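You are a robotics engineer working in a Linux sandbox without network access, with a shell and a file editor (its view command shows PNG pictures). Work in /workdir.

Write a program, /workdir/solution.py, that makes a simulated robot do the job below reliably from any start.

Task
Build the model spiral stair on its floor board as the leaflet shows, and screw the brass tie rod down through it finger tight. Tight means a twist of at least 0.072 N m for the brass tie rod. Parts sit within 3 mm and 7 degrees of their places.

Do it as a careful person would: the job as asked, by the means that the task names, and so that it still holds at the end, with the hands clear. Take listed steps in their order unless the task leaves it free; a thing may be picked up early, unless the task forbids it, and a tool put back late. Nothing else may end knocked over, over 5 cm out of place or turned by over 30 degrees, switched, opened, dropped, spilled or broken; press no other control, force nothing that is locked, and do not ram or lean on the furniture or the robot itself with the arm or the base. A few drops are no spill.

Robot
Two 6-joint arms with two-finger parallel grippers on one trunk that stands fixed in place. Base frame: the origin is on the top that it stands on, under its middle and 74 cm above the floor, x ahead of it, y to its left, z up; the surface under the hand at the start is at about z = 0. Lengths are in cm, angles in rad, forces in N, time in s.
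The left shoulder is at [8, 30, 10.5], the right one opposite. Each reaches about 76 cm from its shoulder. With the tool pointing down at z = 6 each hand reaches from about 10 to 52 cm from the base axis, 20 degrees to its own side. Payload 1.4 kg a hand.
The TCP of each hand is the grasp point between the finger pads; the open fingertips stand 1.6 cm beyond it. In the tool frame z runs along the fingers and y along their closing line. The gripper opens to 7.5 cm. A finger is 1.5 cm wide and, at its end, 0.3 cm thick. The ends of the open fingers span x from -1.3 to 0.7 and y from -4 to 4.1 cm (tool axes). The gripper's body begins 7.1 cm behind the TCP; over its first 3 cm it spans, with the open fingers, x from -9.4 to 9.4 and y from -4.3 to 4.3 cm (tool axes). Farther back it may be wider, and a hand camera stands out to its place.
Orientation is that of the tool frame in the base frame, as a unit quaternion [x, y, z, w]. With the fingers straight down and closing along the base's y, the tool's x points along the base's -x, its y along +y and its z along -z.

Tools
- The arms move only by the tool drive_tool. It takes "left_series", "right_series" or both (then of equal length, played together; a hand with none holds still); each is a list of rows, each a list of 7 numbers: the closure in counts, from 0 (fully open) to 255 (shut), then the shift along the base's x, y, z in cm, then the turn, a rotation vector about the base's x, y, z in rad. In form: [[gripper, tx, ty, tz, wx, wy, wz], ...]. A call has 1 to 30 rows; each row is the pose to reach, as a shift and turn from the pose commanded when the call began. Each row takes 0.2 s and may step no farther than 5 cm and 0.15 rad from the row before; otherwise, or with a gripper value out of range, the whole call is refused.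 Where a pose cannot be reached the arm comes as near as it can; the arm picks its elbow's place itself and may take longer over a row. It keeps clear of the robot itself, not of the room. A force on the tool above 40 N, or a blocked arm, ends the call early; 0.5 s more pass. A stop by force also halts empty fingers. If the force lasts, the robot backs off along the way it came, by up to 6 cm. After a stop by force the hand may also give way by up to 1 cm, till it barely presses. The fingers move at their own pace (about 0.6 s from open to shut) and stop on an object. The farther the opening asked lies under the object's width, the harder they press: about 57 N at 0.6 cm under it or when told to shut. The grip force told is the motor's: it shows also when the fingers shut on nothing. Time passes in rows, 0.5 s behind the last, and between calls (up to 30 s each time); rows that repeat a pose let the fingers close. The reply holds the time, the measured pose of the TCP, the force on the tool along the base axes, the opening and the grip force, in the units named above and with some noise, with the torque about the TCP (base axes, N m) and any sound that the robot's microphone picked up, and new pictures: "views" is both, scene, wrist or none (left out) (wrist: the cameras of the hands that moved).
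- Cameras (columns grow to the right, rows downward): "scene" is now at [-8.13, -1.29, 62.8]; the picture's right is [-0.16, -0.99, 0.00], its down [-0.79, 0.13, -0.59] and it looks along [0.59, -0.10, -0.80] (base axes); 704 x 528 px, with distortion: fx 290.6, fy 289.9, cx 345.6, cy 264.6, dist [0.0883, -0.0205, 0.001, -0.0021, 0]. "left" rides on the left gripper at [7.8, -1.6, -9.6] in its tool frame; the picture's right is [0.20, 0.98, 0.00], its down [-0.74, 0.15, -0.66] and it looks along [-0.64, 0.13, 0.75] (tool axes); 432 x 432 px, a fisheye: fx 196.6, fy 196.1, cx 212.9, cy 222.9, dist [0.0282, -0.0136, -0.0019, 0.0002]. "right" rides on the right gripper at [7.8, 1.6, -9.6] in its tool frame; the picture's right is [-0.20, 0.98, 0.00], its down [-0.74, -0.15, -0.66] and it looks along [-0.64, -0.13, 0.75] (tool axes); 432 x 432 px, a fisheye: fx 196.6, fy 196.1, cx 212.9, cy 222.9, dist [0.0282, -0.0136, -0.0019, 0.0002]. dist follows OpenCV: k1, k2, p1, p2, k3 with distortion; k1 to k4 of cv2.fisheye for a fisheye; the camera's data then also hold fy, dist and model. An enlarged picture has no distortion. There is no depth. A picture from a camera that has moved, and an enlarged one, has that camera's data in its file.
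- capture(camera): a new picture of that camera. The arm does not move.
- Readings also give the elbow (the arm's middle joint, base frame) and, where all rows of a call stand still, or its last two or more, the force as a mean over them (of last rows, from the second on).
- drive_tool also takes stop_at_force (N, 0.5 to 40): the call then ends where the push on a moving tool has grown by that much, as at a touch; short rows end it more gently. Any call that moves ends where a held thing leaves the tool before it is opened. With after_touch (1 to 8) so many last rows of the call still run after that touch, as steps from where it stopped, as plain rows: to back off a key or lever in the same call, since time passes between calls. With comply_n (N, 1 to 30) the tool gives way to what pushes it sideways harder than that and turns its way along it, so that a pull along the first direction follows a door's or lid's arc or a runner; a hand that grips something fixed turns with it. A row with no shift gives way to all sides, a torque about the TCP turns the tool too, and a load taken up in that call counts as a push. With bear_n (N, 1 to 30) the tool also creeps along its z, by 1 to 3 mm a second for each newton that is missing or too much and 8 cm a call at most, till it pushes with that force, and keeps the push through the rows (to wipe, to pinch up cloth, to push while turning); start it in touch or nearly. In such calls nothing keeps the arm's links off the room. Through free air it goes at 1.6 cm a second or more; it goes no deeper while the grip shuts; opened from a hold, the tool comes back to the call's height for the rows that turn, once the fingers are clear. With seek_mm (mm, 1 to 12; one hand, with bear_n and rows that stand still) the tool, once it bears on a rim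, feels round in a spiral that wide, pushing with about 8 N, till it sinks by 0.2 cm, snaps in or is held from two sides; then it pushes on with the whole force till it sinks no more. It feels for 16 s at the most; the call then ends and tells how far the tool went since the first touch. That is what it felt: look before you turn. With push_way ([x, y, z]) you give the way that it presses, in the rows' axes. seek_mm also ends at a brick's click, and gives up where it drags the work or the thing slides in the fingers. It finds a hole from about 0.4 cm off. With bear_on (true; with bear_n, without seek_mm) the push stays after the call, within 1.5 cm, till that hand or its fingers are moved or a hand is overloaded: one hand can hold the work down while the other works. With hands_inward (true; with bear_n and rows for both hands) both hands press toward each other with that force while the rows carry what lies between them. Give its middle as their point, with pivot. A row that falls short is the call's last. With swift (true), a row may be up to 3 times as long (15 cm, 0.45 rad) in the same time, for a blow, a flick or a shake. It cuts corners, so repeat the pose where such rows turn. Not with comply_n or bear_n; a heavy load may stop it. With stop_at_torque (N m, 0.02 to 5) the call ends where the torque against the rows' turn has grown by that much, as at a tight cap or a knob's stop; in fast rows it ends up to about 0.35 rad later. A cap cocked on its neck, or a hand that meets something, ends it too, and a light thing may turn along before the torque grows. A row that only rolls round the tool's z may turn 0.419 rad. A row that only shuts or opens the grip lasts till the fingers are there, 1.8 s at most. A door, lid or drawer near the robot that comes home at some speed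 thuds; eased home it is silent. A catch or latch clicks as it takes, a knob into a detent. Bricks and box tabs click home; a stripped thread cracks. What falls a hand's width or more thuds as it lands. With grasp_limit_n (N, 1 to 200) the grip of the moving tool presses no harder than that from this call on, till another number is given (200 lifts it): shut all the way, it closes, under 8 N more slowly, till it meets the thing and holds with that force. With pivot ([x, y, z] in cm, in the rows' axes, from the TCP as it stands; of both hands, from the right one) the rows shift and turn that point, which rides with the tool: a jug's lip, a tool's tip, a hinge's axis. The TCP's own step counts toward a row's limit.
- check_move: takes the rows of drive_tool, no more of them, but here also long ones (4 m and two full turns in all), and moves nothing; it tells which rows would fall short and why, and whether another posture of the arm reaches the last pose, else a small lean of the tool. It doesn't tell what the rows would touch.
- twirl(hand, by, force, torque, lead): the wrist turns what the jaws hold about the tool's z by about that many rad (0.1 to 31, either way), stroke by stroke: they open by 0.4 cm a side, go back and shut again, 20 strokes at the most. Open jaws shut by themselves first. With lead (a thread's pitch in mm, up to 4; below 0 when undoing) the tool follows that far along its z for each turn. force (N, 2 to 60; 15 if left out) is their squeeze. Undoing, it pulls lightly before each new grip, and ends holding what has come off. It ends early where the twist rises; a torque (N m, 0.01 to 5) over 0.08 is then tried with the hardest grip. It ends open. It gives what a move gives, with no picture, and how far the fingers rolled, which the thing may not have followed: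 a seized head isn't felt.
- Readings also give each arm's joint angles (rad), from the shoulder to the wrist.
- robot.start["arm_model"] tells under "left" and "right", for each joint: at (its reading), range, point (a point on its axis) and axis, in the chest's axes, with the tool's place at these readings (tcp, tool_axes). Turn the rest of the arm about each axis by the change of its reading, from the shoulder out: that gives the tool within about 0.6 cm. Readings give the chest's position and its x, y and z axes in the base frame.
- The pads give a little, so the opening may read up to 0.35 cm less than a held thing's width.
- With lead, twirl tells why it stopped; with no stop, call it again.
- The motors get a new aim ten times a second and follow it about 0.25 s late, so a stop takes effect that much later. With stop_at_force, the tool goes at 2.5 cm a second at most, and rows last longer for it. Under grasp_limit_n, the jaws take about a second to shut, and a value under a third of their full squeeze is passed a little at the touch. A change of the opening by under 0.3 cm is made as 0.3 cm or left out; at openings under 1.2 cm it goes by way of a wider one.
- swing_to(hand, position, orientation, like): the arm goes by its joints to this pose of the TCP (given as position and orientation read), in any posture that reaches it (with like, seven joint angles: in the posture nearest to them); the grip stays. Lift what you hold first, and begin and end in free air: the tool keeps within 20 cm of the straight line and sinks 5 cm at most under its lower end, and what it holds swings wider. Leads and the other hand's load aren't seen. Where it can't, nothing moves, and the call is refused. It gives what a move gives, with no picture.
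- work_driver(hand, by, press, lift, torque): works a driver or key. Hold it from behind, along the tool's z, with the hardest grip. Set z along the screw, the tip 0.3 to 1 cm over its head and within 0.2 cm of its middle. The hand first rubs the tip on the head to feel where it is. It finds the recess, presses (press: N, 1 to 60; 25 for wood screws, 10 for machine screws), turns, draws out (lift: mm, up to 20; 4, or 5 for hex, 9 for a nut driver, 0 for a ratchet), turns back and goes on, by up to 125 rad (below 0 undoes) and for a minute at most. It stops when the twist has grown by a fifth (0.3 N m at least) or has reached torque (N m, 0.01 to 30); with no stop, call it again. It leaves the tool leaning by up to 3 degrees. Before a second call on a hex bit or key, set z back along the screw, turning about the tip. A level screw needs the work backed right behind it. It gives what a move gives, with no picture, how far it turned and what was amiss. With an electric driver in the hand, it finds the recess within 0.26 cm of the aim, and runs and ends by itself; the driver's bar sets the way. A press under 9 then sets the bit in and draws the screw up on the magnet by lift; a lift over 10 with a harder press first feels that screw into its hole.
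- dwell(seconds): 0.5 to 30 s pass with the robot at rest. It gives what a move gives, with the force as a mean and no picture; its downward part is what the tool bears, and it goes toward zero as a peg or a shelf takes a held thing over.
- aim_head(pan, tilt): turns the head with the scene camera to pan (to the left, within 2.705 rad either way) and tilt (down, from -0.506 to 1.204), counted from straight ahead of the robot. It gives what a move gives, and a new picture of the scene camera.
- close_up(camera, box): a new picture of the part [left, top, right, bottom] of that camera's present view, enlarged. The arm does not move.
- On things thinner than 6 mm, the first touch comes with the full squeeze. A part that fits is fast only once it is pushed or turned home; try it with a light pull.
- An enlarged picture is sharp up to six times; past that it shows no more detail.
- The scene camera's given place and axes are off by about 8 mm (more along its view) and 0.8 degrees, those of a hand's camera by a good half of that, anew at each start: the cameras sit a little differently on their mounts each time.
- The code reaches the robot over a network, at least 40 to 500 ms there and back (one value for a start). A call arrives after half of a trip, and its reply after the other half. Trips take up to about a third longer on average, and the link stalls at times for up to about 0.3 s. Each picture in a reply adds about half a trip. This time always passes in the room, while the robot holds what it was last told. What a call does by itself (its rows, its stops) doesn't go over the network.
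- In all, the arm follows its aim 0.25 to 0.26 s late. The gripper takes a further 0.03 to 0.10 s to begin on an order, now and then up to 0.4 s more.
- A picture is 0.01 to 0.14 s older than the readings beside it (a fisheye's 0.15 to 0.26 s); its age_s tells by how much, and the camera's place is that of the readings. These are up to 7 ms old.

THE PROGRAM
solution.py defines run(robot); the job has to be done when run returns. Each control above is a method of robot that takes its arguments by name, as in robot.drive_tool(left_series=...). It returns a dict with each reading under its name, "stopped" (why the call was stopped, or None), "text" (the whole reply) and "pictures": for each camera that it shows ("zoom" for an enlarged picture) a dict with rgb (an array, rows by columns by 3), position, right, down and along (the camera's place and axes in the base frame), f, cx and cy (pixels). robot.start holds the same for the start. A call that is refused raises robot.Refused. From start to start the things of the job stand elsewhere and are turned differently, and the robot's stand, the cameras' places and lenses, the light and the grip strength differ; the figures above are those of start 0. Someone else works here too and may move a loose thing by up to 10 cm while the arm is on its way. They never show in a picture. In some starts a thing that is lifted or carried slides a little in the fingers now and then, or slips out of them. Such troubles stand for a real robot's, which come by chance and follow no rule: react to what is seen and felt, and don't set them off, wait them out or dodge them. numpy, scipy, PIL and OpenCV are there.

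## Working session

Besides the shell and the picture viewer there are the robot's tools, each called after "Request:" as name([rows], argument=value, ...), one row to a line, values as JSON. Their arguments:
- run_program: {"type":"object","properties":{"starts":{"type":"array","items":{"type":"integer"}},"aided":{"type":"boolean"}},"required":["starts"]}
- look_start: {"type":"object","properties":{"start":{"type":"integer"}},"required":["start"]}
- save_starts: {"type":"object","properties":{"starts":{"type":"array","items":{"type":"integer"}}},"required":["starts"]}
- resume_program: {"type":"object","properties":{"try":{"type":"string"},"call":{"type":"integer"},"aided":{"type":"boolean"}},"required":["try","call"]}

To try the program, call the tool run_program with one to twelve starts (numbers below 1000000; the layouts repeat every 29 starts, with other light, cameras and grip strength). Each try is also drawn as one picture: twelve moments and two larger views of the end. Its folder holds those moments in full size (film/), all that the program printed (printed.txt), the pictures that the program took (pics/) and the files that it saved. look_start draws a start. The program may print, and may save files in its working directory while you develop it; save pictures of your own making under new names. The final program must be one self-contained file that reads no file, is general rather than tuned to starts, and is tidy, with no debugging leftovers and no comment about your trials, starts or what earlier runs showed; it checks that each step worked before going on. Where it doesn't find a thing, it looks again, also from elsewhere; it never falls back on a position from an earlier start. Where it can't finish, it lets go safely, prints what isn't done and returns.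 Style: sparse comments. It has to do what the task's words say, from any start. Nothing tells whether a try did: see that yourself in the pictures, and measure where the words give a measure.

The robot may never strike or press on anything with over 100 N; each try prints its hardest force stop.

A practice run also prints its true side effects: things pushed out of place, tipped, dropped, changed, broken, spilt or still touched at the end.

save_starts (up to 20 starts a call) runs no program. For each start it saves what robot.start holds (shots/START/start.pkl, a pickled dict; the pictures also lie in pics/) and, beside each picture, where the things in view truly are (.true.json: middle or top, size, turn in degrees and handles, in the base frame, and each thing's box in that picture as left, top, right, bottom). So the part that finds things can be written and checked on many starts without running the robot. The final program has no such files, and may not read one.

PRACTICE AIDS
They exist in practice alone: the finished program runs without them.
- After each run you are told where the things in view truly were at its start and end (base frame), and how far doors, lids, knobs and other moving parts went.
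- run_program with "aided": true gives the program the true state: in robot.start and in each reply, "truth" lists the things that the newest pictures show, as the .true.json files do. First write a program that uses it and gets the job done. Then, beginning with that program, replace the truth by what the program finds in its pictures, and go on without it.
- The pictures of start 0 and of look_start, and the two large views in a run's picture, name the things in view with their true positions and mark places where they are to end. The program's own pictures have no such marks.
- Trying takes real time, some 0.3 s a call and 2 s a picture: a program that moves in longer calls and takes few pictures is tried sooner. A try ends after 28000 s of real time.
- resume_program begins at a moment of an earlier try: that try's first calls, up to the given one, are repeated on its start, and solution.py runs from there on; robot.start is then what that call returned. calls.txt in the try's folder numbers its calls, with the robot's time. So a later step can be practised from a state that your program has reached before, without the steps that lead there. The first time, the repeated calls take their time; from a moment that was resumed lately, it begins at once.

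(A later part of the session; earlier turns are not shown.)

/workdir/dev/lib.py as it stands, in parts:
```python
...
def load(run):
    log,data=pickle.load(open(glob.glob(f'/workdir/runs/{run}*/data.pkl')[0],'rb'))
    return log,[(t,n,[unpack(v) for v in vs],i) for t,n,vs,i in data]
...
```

```bash
cd /workdir; for s in 16 18; do echo == $s; grep -E "SETBACK|BARRED|check |restage|TEXT|STOPPED|rod plan|\] parts|explore|turn plan|threading|RELEASED" runs/032_start$s/log.txt | cut -c1-250; done
```

```text
== 16
[25 18s] parts [('l', 23.0, 4.0, 72.0), ('t', 30.0, 15.0, -18.0), ('t', 40.0, 48.0, 55.0), ('t', 37.0, 3.0, 135.0), ('t', 27.0, 53.0, -87.0), ('t', 14.0, 15.0, -176.0), ('t', 12.0, 23.0, 20.0), ('t', 45.0, 25.0, 93.0), ('t', 12.0, 52.0, 169.0)]
[25 18s] explore left 28.353 [15.76 44.28  0.5 ]
[51 57s] STOPPED stopped in row 4 (left hand): the held thing left the tool; the commanded pose is now the measured one
[52 58s] SETBACK stopped in row 4 (left hand): the held thing left the tool; the commanded pose is now the measured one send:809 < follow:842 < line:864 < place:1813 < advance:2262 < proceed:2281 < work:2301
[68 64s] parts [('t', 27.0, 53.0, -87.0), ('l', 23.0, 4.0, 72.0), ('t', 30.0, 15.0, -18.0), ('t', 37.0, 3.0, 135.0), ('t', 40.0, 48.0, 55.0), ('t', 14.0, 15.0, -176.0), ('t', 12.0, 23.0, 20.0)]
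[68 64s] explore left 24.557 [13.93 42.88  0.5 ]
[71 71s] explore left 26.889 [44.02 37.37  0.5 ]
[74 75s] explore right 10.311 [ 9.16 28.14  0.5 ]
[83 93s] explore left 14.95 [13.12 41.62  0.5 ]
[89 104s] explore left 16.829 [41.71 38.96  0.5 ]
[92 109s] explore left 7.689 [40.88 31.4   0.5 ]
[170 206s] STOPPED stopped in row 8 (left hand): the arm was blocked (hand on something outside); the commanded pose is now the measured one
[171 206s] SETBACK stopped in row 8 (left hand): the arm was blocked (hand on something outside); the commanded pose is now the measured one send:809 < follow:842 < line:864 < pick:1652 < step:1852 < advance:2252 < proceed:2281 < work:2301
[187 211s] parts [('t', 27.0, 53.0, -87.0), ('l', 23.0, 4.0, 72.0), ('t', 30.0, 15.0, -18.0), ('t', 37.0, 3.0, 135.0), ('t', 40.0, 48.0, 55.0), ('t', 12.0, 23.0, 20.0)]
[187 211s] explore left 23.01 [14.26 42.43  0.5 ]
[190 218s] explore left 27.576 [43.48 35.91  0.5 ]
[193 222s] explore right 11.789 [ 8.9 29.8  0.5]
[199 234s] explore left 11.616 [42.72 28.55  0.5 ]
[205 247s] explore left 14.77 [14.76 29.78  0.5 ]
[208 250s] explore left 7.231 [35.7  40.03  0.5 ]
[216 262s] STOPPED stopped in row 8 (left hand): the arm was blocked (hand on something outside); the commanded pose is now the measured one
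[217 263s] SETBACK stopped in row 8 (left hand): the arm was blocked (hand on something outside); the commanded pose is now the measured one send:809 < follow:842 < line:864 < pick:1652 < step:1852 < advance:2252 < proceed:2281 < work:2301
[233 268s] parts [('t', 27.0, 53.0, -87.0), ('l', 23.0, 4.0, 72.0), ('t', 30.0, 15.0, -18.0), ('t', 40.0, 48.0, 55.0), ('t', 37.0, 3.0, 135.0), ('t', 12.0, 23.0, 20.0)]
[233 268s] explore left 20.21 [26.38 41.3   0.5 ]
[236 275s] explore left 18.507 [11.69 43.78  0.5 ]
[239 278s] explore left 24.666 [42.94 37.77  0.5 ]
[242 282s] explore right 19.413 [10.03 29.39  0.5 ]
[247 294s] explore left 16.774 [42.46 32.34  0.5 ]
[252 305s] explore left 13.657 [16.   30.29  0.5 ]
[260 319s] STOPPED stopped in row 8 (left hand): the arm was blocked (hand on something outside); the commanded pose is now the measured one
[261 319s] SETBACK stopped in row 8 (left hand): the arm was blocked (hand on something outside); the commanded pose is now the measured one send:809 < follow:842 < line:864 < pick:1652 < step:1852 < advance:2252 < proceed:2281 < work:2301
[277 324s] parts [('t', 27.0, 53.0, -87.0), ('l', 23.0, 4.0, 72.0), ('t', 30.0, 15.0, -18.0), ('t', 37.0, 3.0, 135.0), ('t', 40.0, 48.0, 55.0), ('t', 12.0, 23.0, 20.0)]
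[277 324s] explore left 18.034 [16.02 42.34  0.5 ]
[280 331s] explore left 17.183 [ 9.56 36.86  0.5 ]
[283 334s] explore left 30.461 [43.91 37.72  0.5 ]
[286 338s] explore left 10.601 [ 9.25 28.49  0.5 ]
[289 343s] explore left 11.764 [43.31 38.13  0.5 ]
[292 349s] explore right 14.558 [10.98 28.02  0.5 ]
[428 521s] check left hand would fall short: row 10, 11, 12, 13, 14, 15 (row 10: the arm would meet the robot's body; short by 0.3 cm and 0.017 rad; no clear posture reaches the
[428 521s] BARRED check:831 < go:1435 < move:1446 < pick:1643 < step:1852 < advance:2252 < proceed:2281
[429 521s] check left hand would fall short: row 11, 12, 13, 14, 15 (row 11: the arm would meet the robot's body; short by 1.0 cm and 0.0 rad; no clear posture reaches the last 
[429 521s] BARRED check:831 < go:1435 < move:1446 < pick:1643 < step:1852 < advance:2252 < proceed:2281
[430 521s] check left hand would fall short: row 11, 12, 13, 14, 15 (row 11: the arm would meet the robot's body; short by 1.1 cm and 0.0 rad; no clear posture reaches the last 
[430 521s] BARRED check:831 < go:1435 < move:1446 < pick:1643 < step:1852 < advance:2252 < proceed:2281
[431 521s] check left hand would fall short: row 12, 13, 14, 15 (row 12: the arm would meet the robot's body; short by 1.7 cm and 0.0 rad; no clear posture reaches the last pose
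[431 521s] BARRED check:831 < go:1435 < move:1446 < pick:1643 < step:1852 < advance:2252 < proceed:2281
[434 531s] restage tread [11.77 22.75  0.   20.11  0.    0.  ] 8.677 [ 14.84   2.62   0.   -92.09   0.     0.  ] 151
[522 661s] SETBACK no tread is to be seen choose:1597 < step:1850 < advance:2252 < proceed:2281 < work:2301
[538 668s] parts [('l', 23.0, 4.0, 72.0)]
[538 668s] explore left 18.94 [18.57 43.68  0.5 ]
[541 675s] explore left 23.105 [45.67 38.49  0.5 ]
[544 681s] explore left 13.797 [14.08 31.03  0.5 ]
[547 687s] explore left 8.875 [41.19 44.84  0.5 ]
[550 692s] explore right 11.468 [ 8.62 29.48  0.5 ]
[556 703s] explore left 9.978 [41.24 28.86  0.5 ]
[562 716s] SETBACK no tread is to be seen choose:1597 < step:1850 < advance:2252 < proceed:2281 < work:2301
== 18
[23 19s] parts [('l', 35.0, -3.0, -69.0), ('t', 38.0, 32.0, 149.0), ('t', 24.0, 33.0, 39.0), ('t', 39.0, 40.0, 168.0), ('t', 46.0, 14.0, 70.0), ('t', 14.0, 18.0, 69.0), ('t', 15.0, 9.0, -152.0), ('t', 30.0, -4.0, 149.0)]
[23 19s] explore left 23.061 [42.9  17.12  0.5 ]
[30 32s] explore left 29.754 [12.5  40.11  0.5 ]
[33 40s] explore left 16.157 [28.39 24.2   0.5 ]
[37 49s] explore right 15.664 [13.37 22.2   0.5 ]
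[46 67s] explore right 12.281 [37.5   5.87  0.5 ]
[49 70s] explore left 10.629 [38.88 25.3   0.5 ]
[253 355s] check left hand would fall short: row 15 (row 15: the arm would meet the robot's body; short by 0.6 cm and 0.0 rad; no clear posture reaches the last pose from here; 
[253 355s] BARRED check:831 < go:1435 < move:1446 < pick:1643 < step:1852 < advance:2252 < proceed:2281
[257 364s] check left hand would fall short: row 5 (row 5: the arm would meet the robot's body; short by 0.5 cm and 0.0 rad; no clear posture reaches the last pose from here; it
[257 364s] BARRED check:831 < pick:1651 < step:1852 < advance:2252 < proceed:2281
[261 368s] check left hand would fall short: row 5 (row 5: the arm would meet the robot's body; short by 0.8 cm and 0.0 rad; no clear posture reaches the last pose from here; it
[261 368s] BARRED check:831 < pick:1651 < step:1852 < advance:2252 < proceed:2281
[262 368s] check left hand would fall short: row 10 (row 10: the arm would meet the robot's body; short by 0.8 cm and 0.0 rad; no clear posture reaches the last pose from here; 
[262 368s] BARRED check:831 < go:1435 < move:1446 < pick:1643 < step:1852 < advance:2252 < proceed:2281
[263 368s] check left hand would fall short: row 10 (row 10: the arm would meet the robot's body; short by 1.4 cm and 0.0 rad; no clear posture reaches the last pose from here; 
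[263 368s] BARRED check:831 < go:1435 < move:1446 < pick:1643 < step:1852 < advance:2252 < proceed:2281
[267 375s] check left hand would fall short: row 5 (row 5: the arm would meet the robot's body; short by 0.5 cm and 0.0 rad; no clear posture reaches the last pose from here; it
[267 375s] BARRED check:831 < pick:1651 < step:1852 < advance:2252 < proceed:2281
[268 375s] check left hand would fall short: row 15 (row 15: the arm would meet the robot's body; short by 1.2 cm and 0.0 rad; no clear posture reaches the last pose from here; 
[268 375s] BARRED check:831 < go:1435 < move:1446 < pick:1643 < step:1852 < advance:2252 < proceed:2281
[465 657s] rod plan 14.149 left tilt 0.9 yaw 10.0
[481 678s] threading 3.738 [-30.  20.]
[584 788s] RELEASED [] []
[585 791s] turn plan -4.668 left 0.3 [ 20. -80.]
[595 805s] SETBACK row 1 steps farther than a row can; nothing moved _answer:54 < call:68 < call:688 < send:803 < follow:842 < swing:2146 < screw:2212 < advance:2256 < proceed:2281 < work:2301
[603 817s] parts []
[603 817s] turn plan -4.699 left 0.3 [ 20. -80.]
[616 838s] SETBACK row 1 steps farther than a row can; nothing moved _answer:54 < call:68 < call:688 < send:803 < follow:842 < swing:2146 < screw:2212 < advance:2256 < proceed:2281 < work:2301
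[624 850s] parts []
[624 850s] turn plan -4.699 left 0.3 [ 20. -80.]
[631 863s] SETBACK row 1 steps farther than a row can; nothing moved _answer:54 < call:68 < call:688 < send:803 < follow:842 < swing:2146 < screw:2212 < advance:2256 < proceed:2281 < work:2301
[639 875s] parts []
[639 875s] turn plan -4.698 left 0.3 [ 20. -80.]
[655 900s] SETBACK row 1 steps farther than a row can; nothing moved _answer:54 < call:68 < call:688 < send:803 < follow:842 < swing:2146 < screw:2212 < advance:2256 < proceed:2281 < work:2301
[662 909s] parts []
[662 909s] turn plan -4.723 left 0.3 [ 20. -80.]
[669 922s] SETBACK row 1 steps farther than a row can; nothing moved _answer:54 < call:68 < call:688 < send:803 < follow:842 < swing:2146 < screw:2212 < advance:2256 < proceed:2281 < work:2301
[677 934s] parts []
[677 934s] turn plan -4.738 left 0.3 [ 20. -80.]
[690 955s] SETBACK row 1 steps farther than a row can; nothing moved _answer:54 < call:68 < call:688 < send:803 < follow:842 < swing:2146 < screw:2212 < advance:2256 < proceed:2281 < work:2301
```

Request:
save_starts(starts=[12,13,14,15,16,17,18])

```text
shots/12: start.pkl, pics/000_scene.true.json, pics/000_right.true.json, pics/000_left.true.json
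shots/13: start.pkl, pics/000_scene.true.json, pics/000_right.true.json, pics/000_left.true.json
shots/14: start.pkl, pics/000_scene.true.json, pics/000_right.true.json, pics/000_left.true.json
shots/15: start.pkl, pics/000_scene.true.json, pics/000_right.true.json, pics/000_left.true.json
shots/16: start.pkl, pics/000_scene.true.json, pics/000_right.true.json, pics/000_left.true.json
shots/17: start.pkl, pics/000_scene.true.json, pics/000_right.true.json, pics/000_left.true.json
shots/18: start.pkl, pics/000_scene.true.json, pics/000_right.true.json, pics/000_left.true.json
```

```bash
cd /workdir; cat dev/mont.py; python3 dev/mont.py /tmp/w/m.jpg 2 700 shots/12/pics/000_scene.png shots/15/pics/000_scene.png shots/16/pics/000_scene.png shots/18/pics/000_scene.png; python3 - <<'E'
import pickle
for s in range(19):
    d=pickle.load(open(f'/workdir/shots/{s}/start.pkl','rb'))
    print(s,d['head pan, tilt'],d['left_position'],d['right_position'])
E
ls -la runs/032_start1[2568]/data.pkl
```

```text
import sys, cv2, numpy as np
out, cols, size = sys.argv[1], int(sys.argv[2]), int(sys.argv[3])
ims=[]
for f in sys.argv[4:]:
    im=cv2.imread(f); s=size/max(im.shape[:2])
    im=cv2.resize(im,None,fx=s,fy=s,interpolation=cv2.INTER_AREA if s<1 else cv2.INTER_CUBIC)
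    cv2.putText(im,f.split('/')[-1][:-4],(3,14),0,0.45,(0,255,255),1)
    ims.append(im)
H=max(i.shape[0] for i in ims); W=max(i.shape[1] for i in ims)
ims=[np.pad(i,((0,H-i.shape[0]),(0,W-i.shape[1]),(0,0))) for i in ims]
while len(ims)%cols: ims.append(np.zeros_like(ims[0]))
cv2.imwrite(out,np.vstack([np.hstack(ims[i:i+cols]) for i in range(0,len(ims),cols)]))
0 [-0.162, 0.935] [39.86, 29.27, 11.28] [39.8, -29.33, 12.11]
1 [0.356, 1.063] [39.75, 29.32, 11.3] [39.87, -29.45, 12.15]
2 [0.003, 1.037] [39.75, 29.32, 11.3] [39.91, -29.34, 12.17]
3 [-0.244, 1.119] [39.77, 29.37, 11.26] [39.88, -29.39, 12.1]
4 [0.251, 1.051] [39.76, 29.33, 11.31] [39.84, -29.41, 12.14]
5 [-0.159, 1.079] [39.88, 29.33, 11.84] [39.93, -29.38, 12.6]
6 [0.236, 0.988] [39.79, 29.25, 10.82] [39.9, -29.33, 12.16]
7 [-0.134, 1.084] [39.86, 29.45, 12.92] [39.79, -29.43, 12.23]
8 [-0.239, 1.141] [39.75, 29.34, 11.23] [39.79, -29.4, 12.11]
9 [-0.178, 1.091] [39.84, 29.38, 11.31] [39.77, -29.4, 12.11]
10 [0.538, 0.92] [39.85, 29.31, 11.21] [39.8, -29.29, 12.06]
11 [-0.291, 0.862] [39.79, 29.3, 11.38] [39.69, -29.34, 12.77]
12 [0.705, 0.911] [39.85, 29.3, 11.29] [39.88, -29.39, 12.16]
13 [0.037, 0.918] [39.88, 29.38, 11.8] [39.72, -29.35, 12.52]
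14 [-0.005, 1.063] [39.76, 29.26, 10.49] [39.92, -29.38, 12.14]
15 [0.445, 1.037] [39.68, 29.33, 11.41] [39.89, -29.33, 12.18]
16 [0.649, 0.99] [39.71, 29.35, 10.54] [39.79, -29.32, 12.07]
17 [-0.243, 0.949] [39.78, 29.32, 11.91] [39.6, -29.38, 12.59]
18 [0.426, 1.042] [39.83, 29.34, 10.83] [39.89, -29.43, 12.13]
-rw-r--r-- 1 agent agent 26427985 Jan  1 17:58 runs/032_start12/data.pkl
-rw-r--r-- 1 agent agent 22550143 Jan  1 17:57 runs/032_start15/data.pkl
-rw-r--r-- 1 agent agent 24227070 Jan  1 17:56 runs/032_start16/data.pkl
```

View /tmp/w/m.jpg

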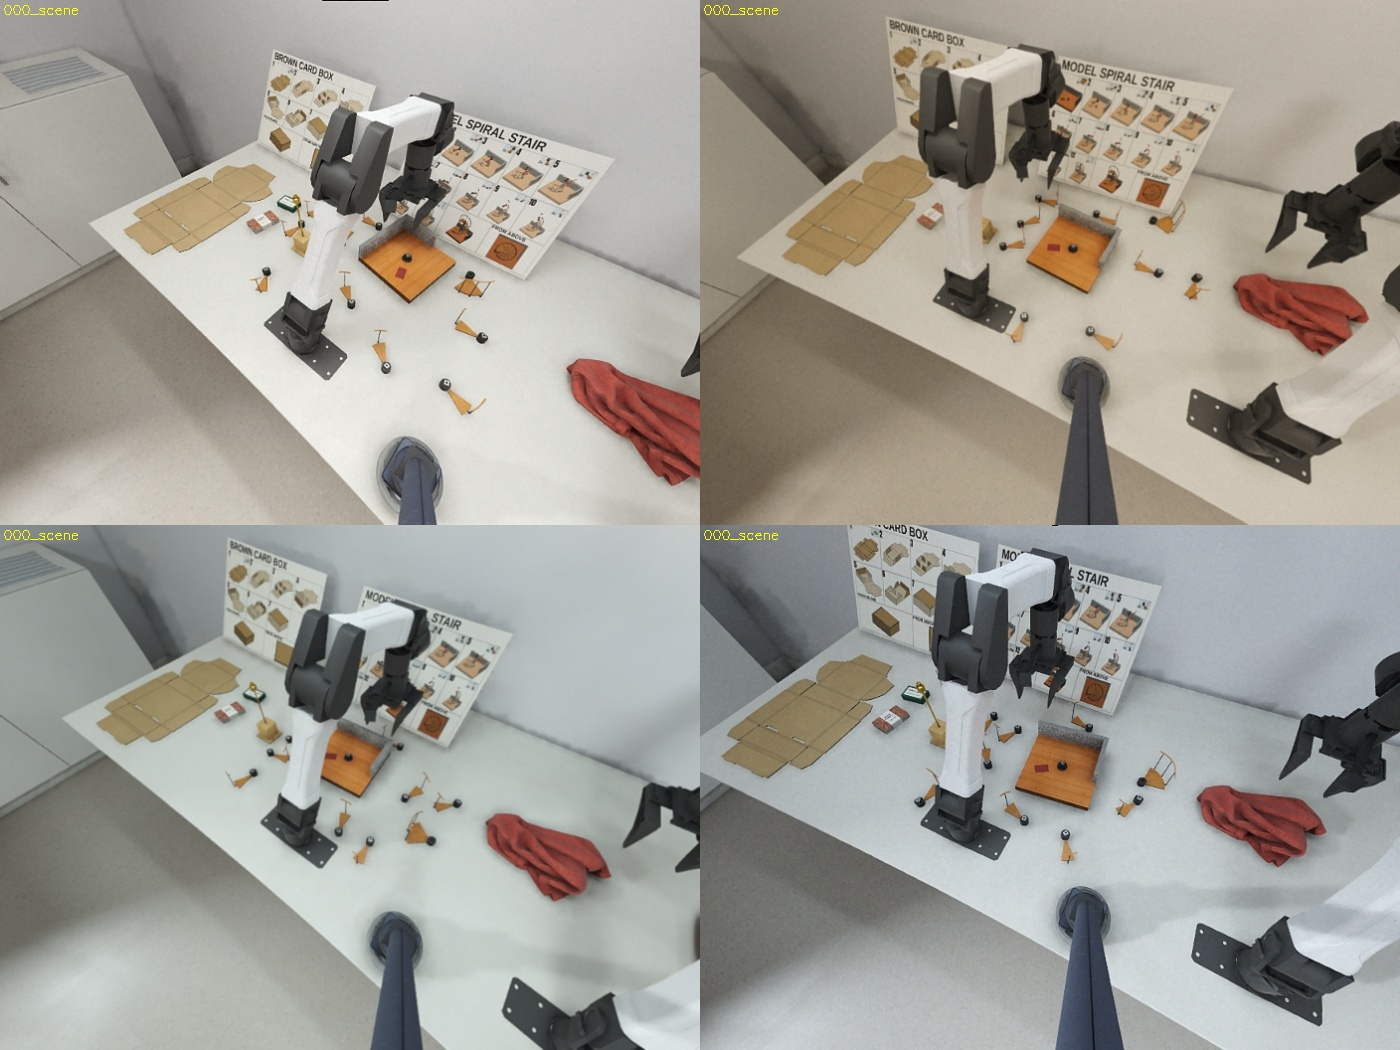

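```bash
cd /workdir; grep -E "rod in its|leaflet|CHOSE|SEATED" runs/032_start16/log.txt | cut -c1-150 | head -24; for s in 12 15 18; do grep -E "\] rod in its|\] leaflet" runs/032_start$s/log.txt | head -2| cut -c1-150; done; awk -F'[[ ]' '$2>=40 && $2<=52' runs/032_start16/log.txt | grep -v "detect\|pulse\|settle" | cut -c1-220; ls runs/032_start16/d00[45]*
```

```text
[16 18s] leaflet 0.897 [53.37 35.5   0.   -2.    0.    0.  ]
[32 29s] CHOSE left tread [44.63 25.1   0.   92.86  0.    0.  ] grasp yaw -120.0 tilt 0.28 False
[95 112s] CHOSE left tread [ 11.62  52.19   0.   170.34   0.     0.  ] grasp yaw -168.0 tilt 0.42 False
[131 152s] SEATED 0 -0.021
[133 157s] CHOSE left tread [  14.27   15.23    0.   -176.49    0.      0.  ] grasp yaw 168.0 tilt 0.42 False
[164 192s] SEATED 1 -0.166
[165 195s] CHOSE left tread [ 19.53  53.81   0.   -73.71   0.     0.  ] grasp yaw 156.0 tilt 0.28 False
[211 254s] CHOSE left tread [ 19.54  53.84   0.   -73.93   0.     0.  ] grasp yaw 156.0 tilt 0.28 False
[255 308s] CHOSE left tread [ 19.5   53.91   0.   -73.79   0.     0.  ] grasp yaw 156.0 tilt 0.28 False
[298 361s] CHOSE left tread [ 19.52  53.84   0.   -73.62   0.     0.  ] grasp yaw 156.0 tilt 0.28 False
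[331 403s] SEATED 2 0.07
[332 406s] CHOSE left tread [ 36.53   3.4    0.   135.05   0.     0.  ] grasp yaw 156.0 tilt 0.28 False
[365 445s] SEATED 3 0.699
[366 448s] CHOSE left tread [ 26.56  53.22   0.   -86.87   0.     0.  ] grasp yaw 144.0 tilt 0.28 False
[396 481s] SEATED 4 -0.458
[397 484s] CHOSE left tread [39.71 47.59  0.   55.46  0.    0.  ] grasp yaw 12.0 tilt 0.28 False
[426 518s] SEATED 5 -0.231
[427 521s] CHOSE left tread [11.77 22.75  0.   20.11  0.    0.  ] grasp yaw -0.0 tilt 0.28 False
[428 521s] CHOSE left tread [11.77 22.75  0.   20.11  0.    0.  ] grasp yaw 12.0 tilt 0.14 False
[429 521s] CHOSE left tread [11.77 22.75  0.   20.11  0.    0.  ] grasp yaw -0.0 tilt 0.14 False
[430 521s] CHOSE left tread [11.77 22.75  0.   20.11  0.    0.  ] grasp yaw 24.0 tilt 0.14 False
[434 531s] CHOSE left tread [11.77 22.75  0.   20.11  0.    0.  ] grasp yaw -90.0 tilt 0.0 [ 14.84   2.62   0.   -92.09   0.     0.  ]
[457 577s] CHOSE left tread [ 14.84   2.62   0.   -92.09   0.     0.  ] grasp yaw 36.0 tilt 0.42 False
[487 617s] SEATED 6 0.333
[16 22s] leaflet 0.956 [52.17 20.75  0.   -1.    0.    0.  ]
[17 22s] rod in its stand [ 24.5   49.23   0.15 -89.96  -0.23   0.32] 1.406
[16 17s] leaflet 0.979 [53.23 14.    0.    0.    0.    0.  ]
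[17 17s] rod in its stand [ 24.86  38.23  -0.32 -89.7   -1.77   1.18] 1.622
[16 19s] leaflet 0.882 [54.79 31.5   0.   -4.    0.    0.  ]
[17 19s] rod in its stand [26.97 48.37 -0.11 88.6  -0.64  0.23] 1.574
[43 48s] gripped 1.9 25.2 [ 0.45  0.14 -0.45 -0.47  0.14 -0.02]
[46 50s] in hand [ 1.6   1.12 -1.   -0.81 -0.73  0.52] 0.839 1.9
[46 50s] route left 1 [[30.0, 32.0, 12.0]]
[50 55s] sight: part in seat [-4.58 14.34 61.67 -0.29  0.49 -0.08] 0.876 0.732 innov [ 1.28  0.06 -1.05 -0.01  0.32  0.17] F [ 0.1 -0.3 -0.4]
[51 57s] STOPPED stopped in row 4 (left hand): the held thing left the tool; the commanded pose is now the measured one
[52 58s] SETBACK stopped in row 4 (left hand): the held thing left the tool; the commanded pose is now the measured one send:809 < follow:842 < line:864 < place:1813 < advance:2262 < proceed:2281 < work:2301
[52 58s] STATE 0052
runs/032_start16/d0046_held.jpg
runs/032_start16/d0050_sight.jpg
runs/032_start16/d0058_find.jpg
runs/032_start16/d0059_level.jpg
```

View /workdir/runs/032_start16/film.png

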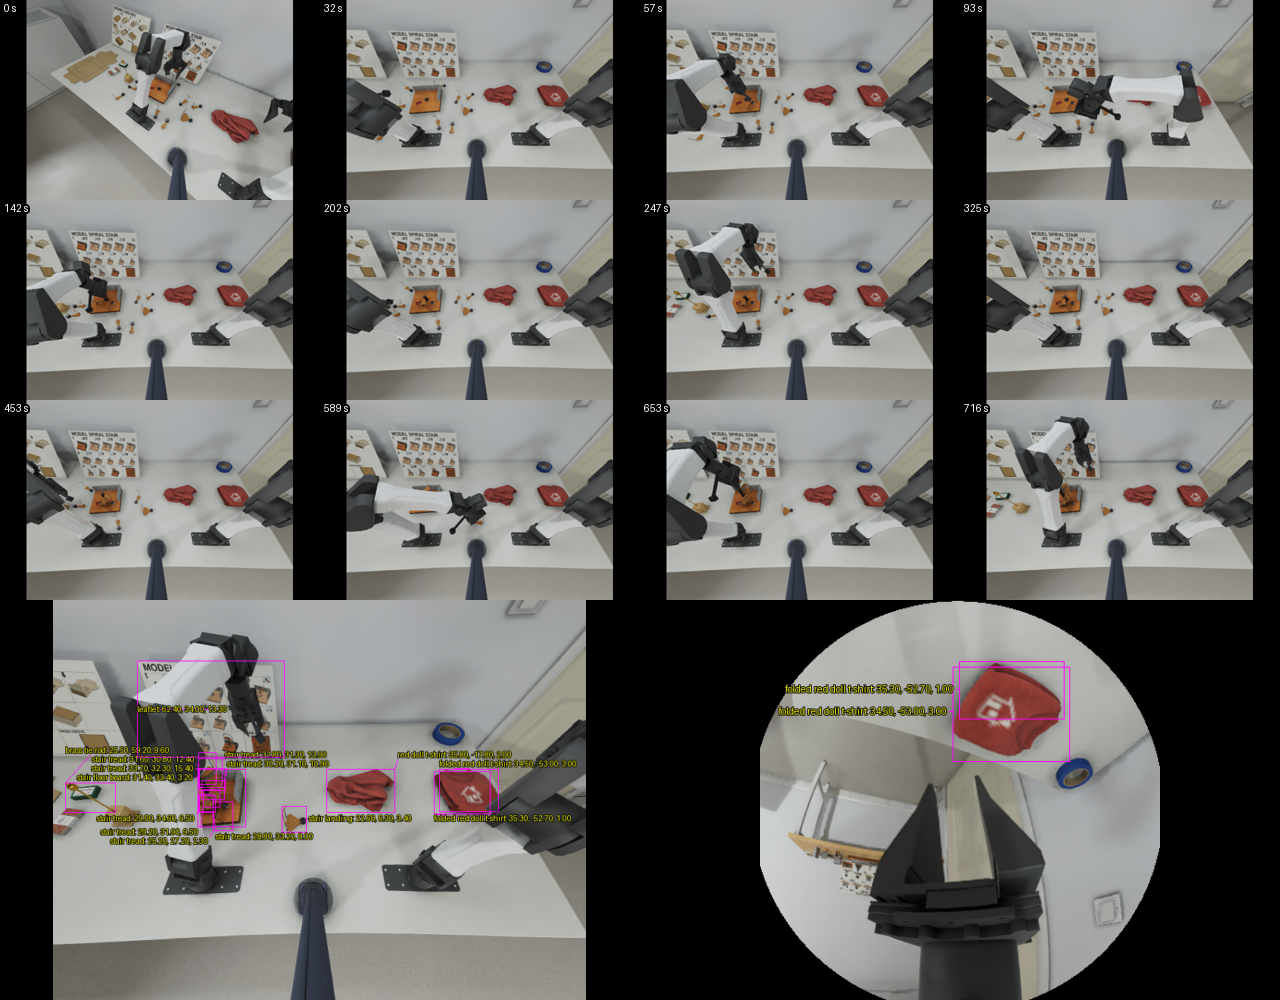

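```bash
cd /workdir && wc -l src/*.py && cat src/f_1world.py
```

```text
   110 src/a_geom.py
   262 src/b_vis.py
   117 src/c_models.py
   119 src/c_search.py
   336 src/d_arm.py
   167 src/e_plan.py
   296 src/f_1world.py
   140 src/f_2moves.py
   307 src/f_3stack.py
   262 src/f_4rod.py
   122 src/f_5screw.py
    85 src/f_6job.py
    71 src/x_exp10.py
    68 src/x_exp11.py
    34 src/x_exp12.py
    26 src/x_exp13.py
    25 src/x_exp14.py
    30 src/x_exp15.py
    20 src/x_exp16.py
    80 src/x_exp4.py
    21 src/x_exp5.py
    15 src/x_exp6.py
    40 src/x_exp7.py
    25 src/x_exp8.py
    27 src/x_exp9.py
     5 src/x_full.py
    91 src/z_dbg.py
  2901 total
# ---------------------------------------------------------------- what stands where

HUB_BOX = block([-1.3, 2.5], [-1.3, 1.3], [0, RISE + SPIGOT])


class Thing:
    def __init__(self, kind, T, quality=0.0):
        self.kind, self.T, self.quality = kind, T, quality
        self.failures = 0

    @property
    def body(self):
        return self.kind.solids, self.T

    @property
    def balls(self):
        return carried(self.T, self.kind.balls)

    def distance(self, other):
        return np.linalg.norm(self.T[:2, 3] - other.T[:2, 3])


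class Hold:
    """A thing in a hand, with its pose L in the tool's frame."""

    def __init__(self, arm, thing, L):
        self.arm, self.thing, self.kind, self.L = arm, thing, thing.kind, L
        self.gap, self.failures = arm.gap, 0

    @property
    def lost(self):
        return self.arm.gap < 0.85 * self.gap - 0.2


def detect(kinds, view, hiding, low, high, most=7, guesses=()):
    """Things of these kinds that the view shows between two corners of the table, the surest first."""
    maps, found = evidence(view, hiding), []
    for kind in kinds:
        for score, T in search(kind.pattern, view, maps, low, high, most=most) + [(0.55, T) for T in guesses]:
            if score > 0.4:
                T, share, agree = fit(kind.solids, T, [view], hiding, 1.0 if kind.name == BOARD.name else 0.5,
                                      sigma=(1, 1, 0.5, 0.03, 0.03, 0.2))
                DBG.say('   detect', kind.name, score, show(T), share, agree, level=2)  #D
                if share > 0.6 and agree > 30 and share + score > 1.25:
                    found.append(Thing(kind, T, share + score))
    found.sort(key=lambda f: -f.quality)
    return [f for i, f in enumerate(found) if all(f.distance(g) > 2.2 for g in found[:i])]


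def kind_at(level):
    return TREAD if level < TREADS else LANDING


def fit_rod(L, views, others, reach, **options):
    """Fits the rod from several places along its own axis, where its long edges give no hold."""
    fits = []
    for slide in np.linspace(-reach, reach, 1 + 2 * int(reach / 0.25)) if reach >= 0.25 else [0]:
        T = fit(ROD.solids, L @ pose(None, slide * UP), views, others, min(reach, 0.6), **options)[0]
        fits.append(fit(ROD.solids, T, views, others, 0.15, **options))
    return max(fits, key=lambda f: f[2])


class World:
    """The board, the stack on it (in the board's frame), the loose parts and the rod."""
    LOW, HIGH = np.array([0, -50]), np.array([54, 52])
    CELLS = np.array([[x, y, 0.5] for x in range(4, 54, 2) for y in range(-48, 52, 2)])

    def __init__(self, link):
        self.link = link
        self.arms = [Arm(link, side) for side in ('left', 'right')]
        self.board = self.rod = self.stand = self.leaflet = self.held = self.whole = None
        self.stack, self.parts, self.tight = [], [], False
        self.back = 44.0
        self.unseen = np.ones(len(self.CELLS))
        self.scene_fix = np.eye(4)

    def stacked(self, levels=None):
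        """The parts on the board; with levels, as they will stand when there are so many."""
        poses = self.stack if levels is None else [seat(k) for k in range(levels)]
        return [Thing(kind_at(k), self.board.T @ T) for k, T in enumerate(poses)]

    def stair_model(self):
        return BOARD.solids + [s for k, T in enumerate(self.stack) for s in placed(kind_at(k).solids, T)]

    def stair(self, view):
        """The board with its stack as one thing to search this view for."""
        kind = copy.copy(BOARD)
        kind.solids = self.stair_model()
        if self.stack:
            kind.pattern = seen_pattern(kind.solids, apply(inv(self.board.T), view.eye))
        return kind

    def fixed(self, levels=None):
        return [t for t in (self.board, self.rod, self.stand) if t] + (self.stacked(levels) if self.board else [])

    def things(self, skip=None):
        return [t for t in self.fixed() + self.parts if t is not skip]

    def missing(self, kind):
        return (TREADS if kind is TREAD else 1) - sum(t.kind is kind for t in self.things() + [self.held] if t)

    def load(self, arm):
        if self.held and self.held.arm is arm:
            return carried(self.held.L, self.held.kind.balls)
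        return None

    def room(self, arm, things):
        """What this arm has to keep clear of, with the other one parked."""
        balls = [strung([0, 0, 3], [0, 0, 55], 3.3), np.c_[ring(3, 1.5, 10), np.full(10, 2)]]
        bases = np.array([a.chain.base for a in self.arms])
        for base in bases:
            balls.append(strung(base + UP, base + 10.8 * UP, 5.2))
            balls += [strung(base + [x, -8.3, z], base + [x, 8.3, z], r) for x, z, r in ((-2, 0, 1.9), (2, 0, 1.9), (0, 2.7, 2.9))]
        other = self.arms[arm is self.arms[0]]
        T, joints = other.chain.links(other.parked)
        line = np.vstack([joints, apply(T, [[-4.4, 0, -7], [0, 0, -1]])])
        balls += [strung(a, b, 6.0) for a, b in zip(line, line[1:])] + [strung(*apply(T, [[0, 0, -12], [8, 0, -10]]), 3)]
        self.back = max([self.back] + [max(t.balls[:, 0].max() + 0.8, t.T[0, 3] + 5) for t in self.things()])
        return Room(np.vstack([t.balls for t in things + [self.leaflet] if t] + [np.zeros((0, 4))]), np.vstack(balls), self.back, bases)

    def arm_bodies(self):
        bodies = []
        for arm in self.arms:
            T, joints = arm.links(arm.joints)
            line = np.vstack([arm.chain.base, joints, apply(T, [[-4.4, 0, -9]])])
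            bodies += [([Solid(tube(a, b, 4.2), HAND) for a, b in zip(line, line[1:])], np.eye(4)), (arm.body()[0], T)]
        if self.held:
            bodies.append((self.held.kind.solids, self.held.arm.tool @ self.held.L))
        return bodies

    def scene(self, points=None):
        """A picture of the scene camera; with points, an enlarged one that takes them in."""
        box = None
        if points is not None:
            uv, size = self.whole.project(points), np.array([self.whole.w, self.whole.h])
            half = size * np.clip((np.ptp(uv, axis=0) / size).max(), 1 / 6, 1) / 2
            middle = np.clip((uv.min(0) + uv.max(0)) / 2, half, size - half)
            box = np.r_[middle - half, middle + half]
        return self.link.picture('scene', box).moved(self.scene_fix)

    def pick_out(self, kind, hiding):
        """One large thing anywhere on the table, from the scene camera."""
        for score, guess in search(kind.pattern, self.whole, evidence(self.whole, hiding), self.LOW, self.HIGH, cell=0.4, most=3):
            close = self.scene(apply(guess, block([-11, 11], [-11, 11], [0, 14])))
            for found in detect([kind], close, hiding, guess[:2, 3] - 3, guess[:2, 3] + 3, 1):
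                DBG.say(kind.name, show(found.T), found.quality)  #D
                DBG.draw('find', [close], [(kind.solids, found.T)])  #D
                return found.T
        return None

    def find_board(self):
        self.whole = self.scene()
        T = self.pick_out(self.stair(self.whole), self.arm_bodies())
        if T is None and self.stack:
            T = self.pick_out(BOARD, self.arm_bodies())
        if T is not None:
            self.board = Thing(BOARD, upright(T))
            self.scene_fix, self.whole = raised(self.scene_fix, -T[2, 3]), self.whole.moved(pose(None, -T[2, 3] * UP))
        return T is not None

    def board_in_place(self):
        view = self.scene(apply(self.board.T, block([-10, 10], [-10, 10], [0, 8])))
        T, share, agree = fit(self.stair_model(), self.board.T, [view], self.arm_bodies(), 0.5)
        DBG.say('board in place', between(self.board.T, T) * U, share, agree)  #D
        return share > 0.5 and agree > 60 and np.linalg.norm(between(self.board.T, T) * [1, 1, 0, 0, 0, 15]) < 0.8

    def find_stack(self):
        """Looks which part is the topmost: the one that was to come next, the last one or the one before."""
        hiding, known = self.arm_bodies(), self.stack
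        for level in range(min(len(known), TREADS), max(len(known) - 3, -1), -1):
            self.stack = known[:level]
            solids, place = kind_at(level).solids, self.board.T @ (known + [seat(level)])[level]
            view = self.scene(apply(place, block([-7, 7], [-7, 7], [-2, 6])))
            others = hiding + [(self.stair_model(), self.board.T)]
            T, share, agree = fit(solids, place, [view], others, 0.4, sigma=(1, 1, 1e-3, 0.003, 0.003, 0.1))
            miss = between(self.board.T @ seat(level), T)
            DBG.say('stack level', level, miss * U, share, agree)  #D
            DBG.draw('level', [view], [(solids, T)], others)  #D
            if share > 0.6 and agree > 60 and np.linalg.norm(miss[:3]) < 0.3 and np.abs(miss[3:]).max() < 0.12:
                self.stack = [seat(k) @ pose(rz(miss[5] * (k + 1) / (level + 1))) for k in range(level + 1)]
                return True
        self.stack = known if len(known) > 1 else []
        return not self.stack

    def watch(self, guess, reach=0.5, box=HUB_BOX):
        """The scene camera's picture of the column's top and the landing's pose in it; None if it isn't seen."""
        view, hiding = self.scene(apply(guess, box)), self.arm_bodies()
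        below = inv(self.stack[-1])
        model = LANDING.solids + [s for T in self.stack[-3:-1] for s in placed(TREAD.solids, below @ T)]
        T = fit(model, guess, [view], hiding, reach, sigma=(1, 1, 0.01, 0.05, 0.05, 0.05))[0]
        T, share, agree = fit(model, T, [view], hiding, 0.15, sigma=(1, 1, 0.01, 0.05, 0.05, 0.05))
        DBG.say('   watch', show(T), share, agree)  #D
        DBG.draw('watch', [view], [(model, T)], hiding)  #D
        return (view, T) if share > 0.6 and agree > 150 else None

    def rod_in_column(self, lowest, highest):
        """The height of the rod's tip, if it stands in the column between these."""
        seen = self.watch(self.board.T @ self.stack[-1], 0.8, block([-2, 2], [-2, 2], [-2, highest + 3]))
        if seen is None:
            return None
        view, B = seen[0], seen[1] @ inv(self.stack[-1])
        hiding = self.arm_bodies() + [(self.stair_model(), B)]
        T, share, agree = fit_rod(B @ pose(None, (lowest + highest) / 2 * UP), [view], hiding, (highest - lowest) / 2,
                                  sigma=(0.05, 0.05, 1, 1e-3, 1e-3, 1e-3))
        DBG.say('rod in column', show(inv(B) @ T), share, agree)  #D
        DBG.draw('column', [view], [(ROD.solids, T)], hiding)  #D
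        return (inv(B) @ T)[2, 3] if share > 0.5 and agree > 20 else None

    def find_rod(self):
        known, self.rod = self.threaded and self.rod.T[2, 3], None
        hiding = self.arm_bodies() + [(self.stair_model(), self.board.T)]
        if len(self.stack) > TREADS:
            height = self.rod_in_column(ROD_REST - 0.5, ROD_REST + 1) or known
            if height:
                self.rod = Thing(ROD, pose(None, self.board.T[:3, 3] + height * UP))
                return
        T = self.pick_out(RACK, hiding)
        if T is not None:
            self.rod, self.stand = Thing(ROD, upright(T, ROD_FOOT)), Thing(STAND, upright(T))

    @property
    def threaded(self):
        return self.rod is not None and self.rod.distance(self.board) < 2 and len(self.stack) > TREADS

    def find_leaflet(self):
        maps = evidence(self.whole, self.arm_bodies() + [self.board.body])
        score, T = search(LEAFLET.pattern, self.whole, maps, (self.board.T[0, 3] + 9, -40), (66, 40), cell=0.5, turns=180, most=1)[0]
        DBG.say('leaflet', score, show(T))  #D
        if score > 0.5 and abs(heading(T)) < 0.6:
            self.leaflet, self.back = Thing(LEAFLET, T), max(self.back, T[0, 3] - 0.5)

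    def find_parts(self):
        """Forgets the loose parts and finds them anew in enlarged pictures of the scene camera."""
        hiding = self.arm_bodies() + [t.body for t in self.fixed()]
        kinds = [TREAD, LANDING] if len(self.stack) < TREADS else [LANDING]
        found = []
        xs, ys = np.linspace(self.LOW[0], self.HIGH[0], 3), np.linspace(self.LOW[1], self.HIGH[1], 4)
        for (x0, x1), (y0, y1) in itertools.product(zip(xs, xs[1:]), zip(ys, ys[1:])):
            view = self.scene(block([x0 - 3, x1 + 3], [y0 - 3, y1 + 3], [0, 7]))
            found += detect(kinds, view, hiding, (x0 - 1, y0 - 1), (x1 + 1, y1 + 1))
        self.parts = []
        for f in sorted(found, key=lambda f: -f.quality):
            if all(f.distance(p) > 2.2 for p in self.parts) and self.missing(f.kind) > 0:
                self.parts.append(Thing(f.kind, upright(f.T), f.quality))
        self.unseen = np.exp(-np.square(np.linalg.norm(self.CELLS - self.board.T[:3, 3], axis=1) / 30))
        self.unseen *= np.abs(apply(inv(self.board.T), self.CELLS)).max(1) > 9.5
        self.unseen *= 1 - 0.97 * self.shown(self.whole, hiding, self.CELLS)

    @staticmethod
    def shown(view, hiding, cells):
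        """How well, from 0 to 1, the view would show a part at each of these places."""
        points = (cells[:, None] + np.vstack([np.zeros(3), ring(2.5, 0, 5)])).reshape(-1, 3)
        rays = points - view.eye
        free = view.inside(view.project(points), 6) & (rays @ view.T[:3, 2] > 0)
        free[free] = cast(hiding, view.eye, unit(rays[free]))[0] > np.linalg.norm(rays[free], axis=1) - 0.3
        sharp = np.clip((40 - np.linalg.norm(cells - view.eye, axis=1)) / 12, 0, 1) if view.fisheye else 1
        return free.reshape(len(cells), -1).mean(1) ** 3 * sharp

    def glance(self, arm, centre, span=14, target=None):
        """Looks at the table with a hand camera; corrects the arm by the parts known, and the parts by the picture."""
        local = arm.look()
        tool = arm.tool
        hiding = [(arm.body()[0], tool)] + [t.body for t in self.fixed()]
        found = detect([TREAD, LANDING], local.moved(tool), hiding, centre - span, centre + span)
        pairs = [(p, f, p.T[:2, 3] - f.T[:2, 3]) for f in found for p in self.parts
                 if f.kind is p.kind and abs(wrap(heading(f.T) - heading(p.T))) < 0.17 and f.distance(p) < 3.2]
        if pairs:
            p, f, _ = max(pairs, key=lambda a: sum(np.linalg.norm(a[2] - b[2]) < 1.2 for b in pairs)
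                          + 0.5 * (a[0] is target) - 0.01 * np.linalg.norm(a[1].T[:3, 3] - tool[:3, 3]))
            DBG.say('glance innovation', between(f.T, p.T) * U, len(found), len(pairs))  #D
            arm.anchor(inv(tool) @ f.T, p.T)
        view, seen = local.moved(arm.tool), []
        for f in found:
            T = arm.tool @ inv(tool) @ f.T
            T[:3, 3] = view.eye + (T[:3, 3] - view.eye) * view.eye[2] / (view.eye[2] - T[2, 3])
            f.T = upright(T)
            same = [p for p in self.parts if p not in seen and p.distance(f) < 2.5]
            if not same and self.missing(f.kind) <= 0:
                same = [p for p in self.parts if p not in seen and p.kind is f.kind and p.distance(f) < 14
                        and all(p.distance(g) > 2.5 for g in found)]
            if same:
                part = min(same, key=f.distance)
                sure = f.quality > 1.5 and (part.distance(f) > 3 or np.linalg.norm(f.T[:3, 3] - view.eye) < 24)
                if (sure or part is target) and (part.kind is f.kind or f.quality > part.quality):
                    if part.distance(f) > 0.8:  #D
                        DBG.say('part moved', show(part.T), show(f.T))  #D
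                    part.kind, part.T = f.kind, f.T
                    seen.append(part)
            elif self.missing(f.kind) > 0 and f.quality > 1.4:
                DBG.say('new part', f.kind.name, show(f.T), f.quality)  #D
                self.parts.append(f)
                seen.append(f)
        DBG.draw('glance', [view], [p.body for p in seen], [(arm.body()[0], arm.tool)])  #D
        near = np.abs(self.CELLS[:, :2] - centre).max(1) < span
        self.unseen[near] *= 1 - 0.9 * self.shown(view, hiding, self.CELLS[near])
        return seen
```

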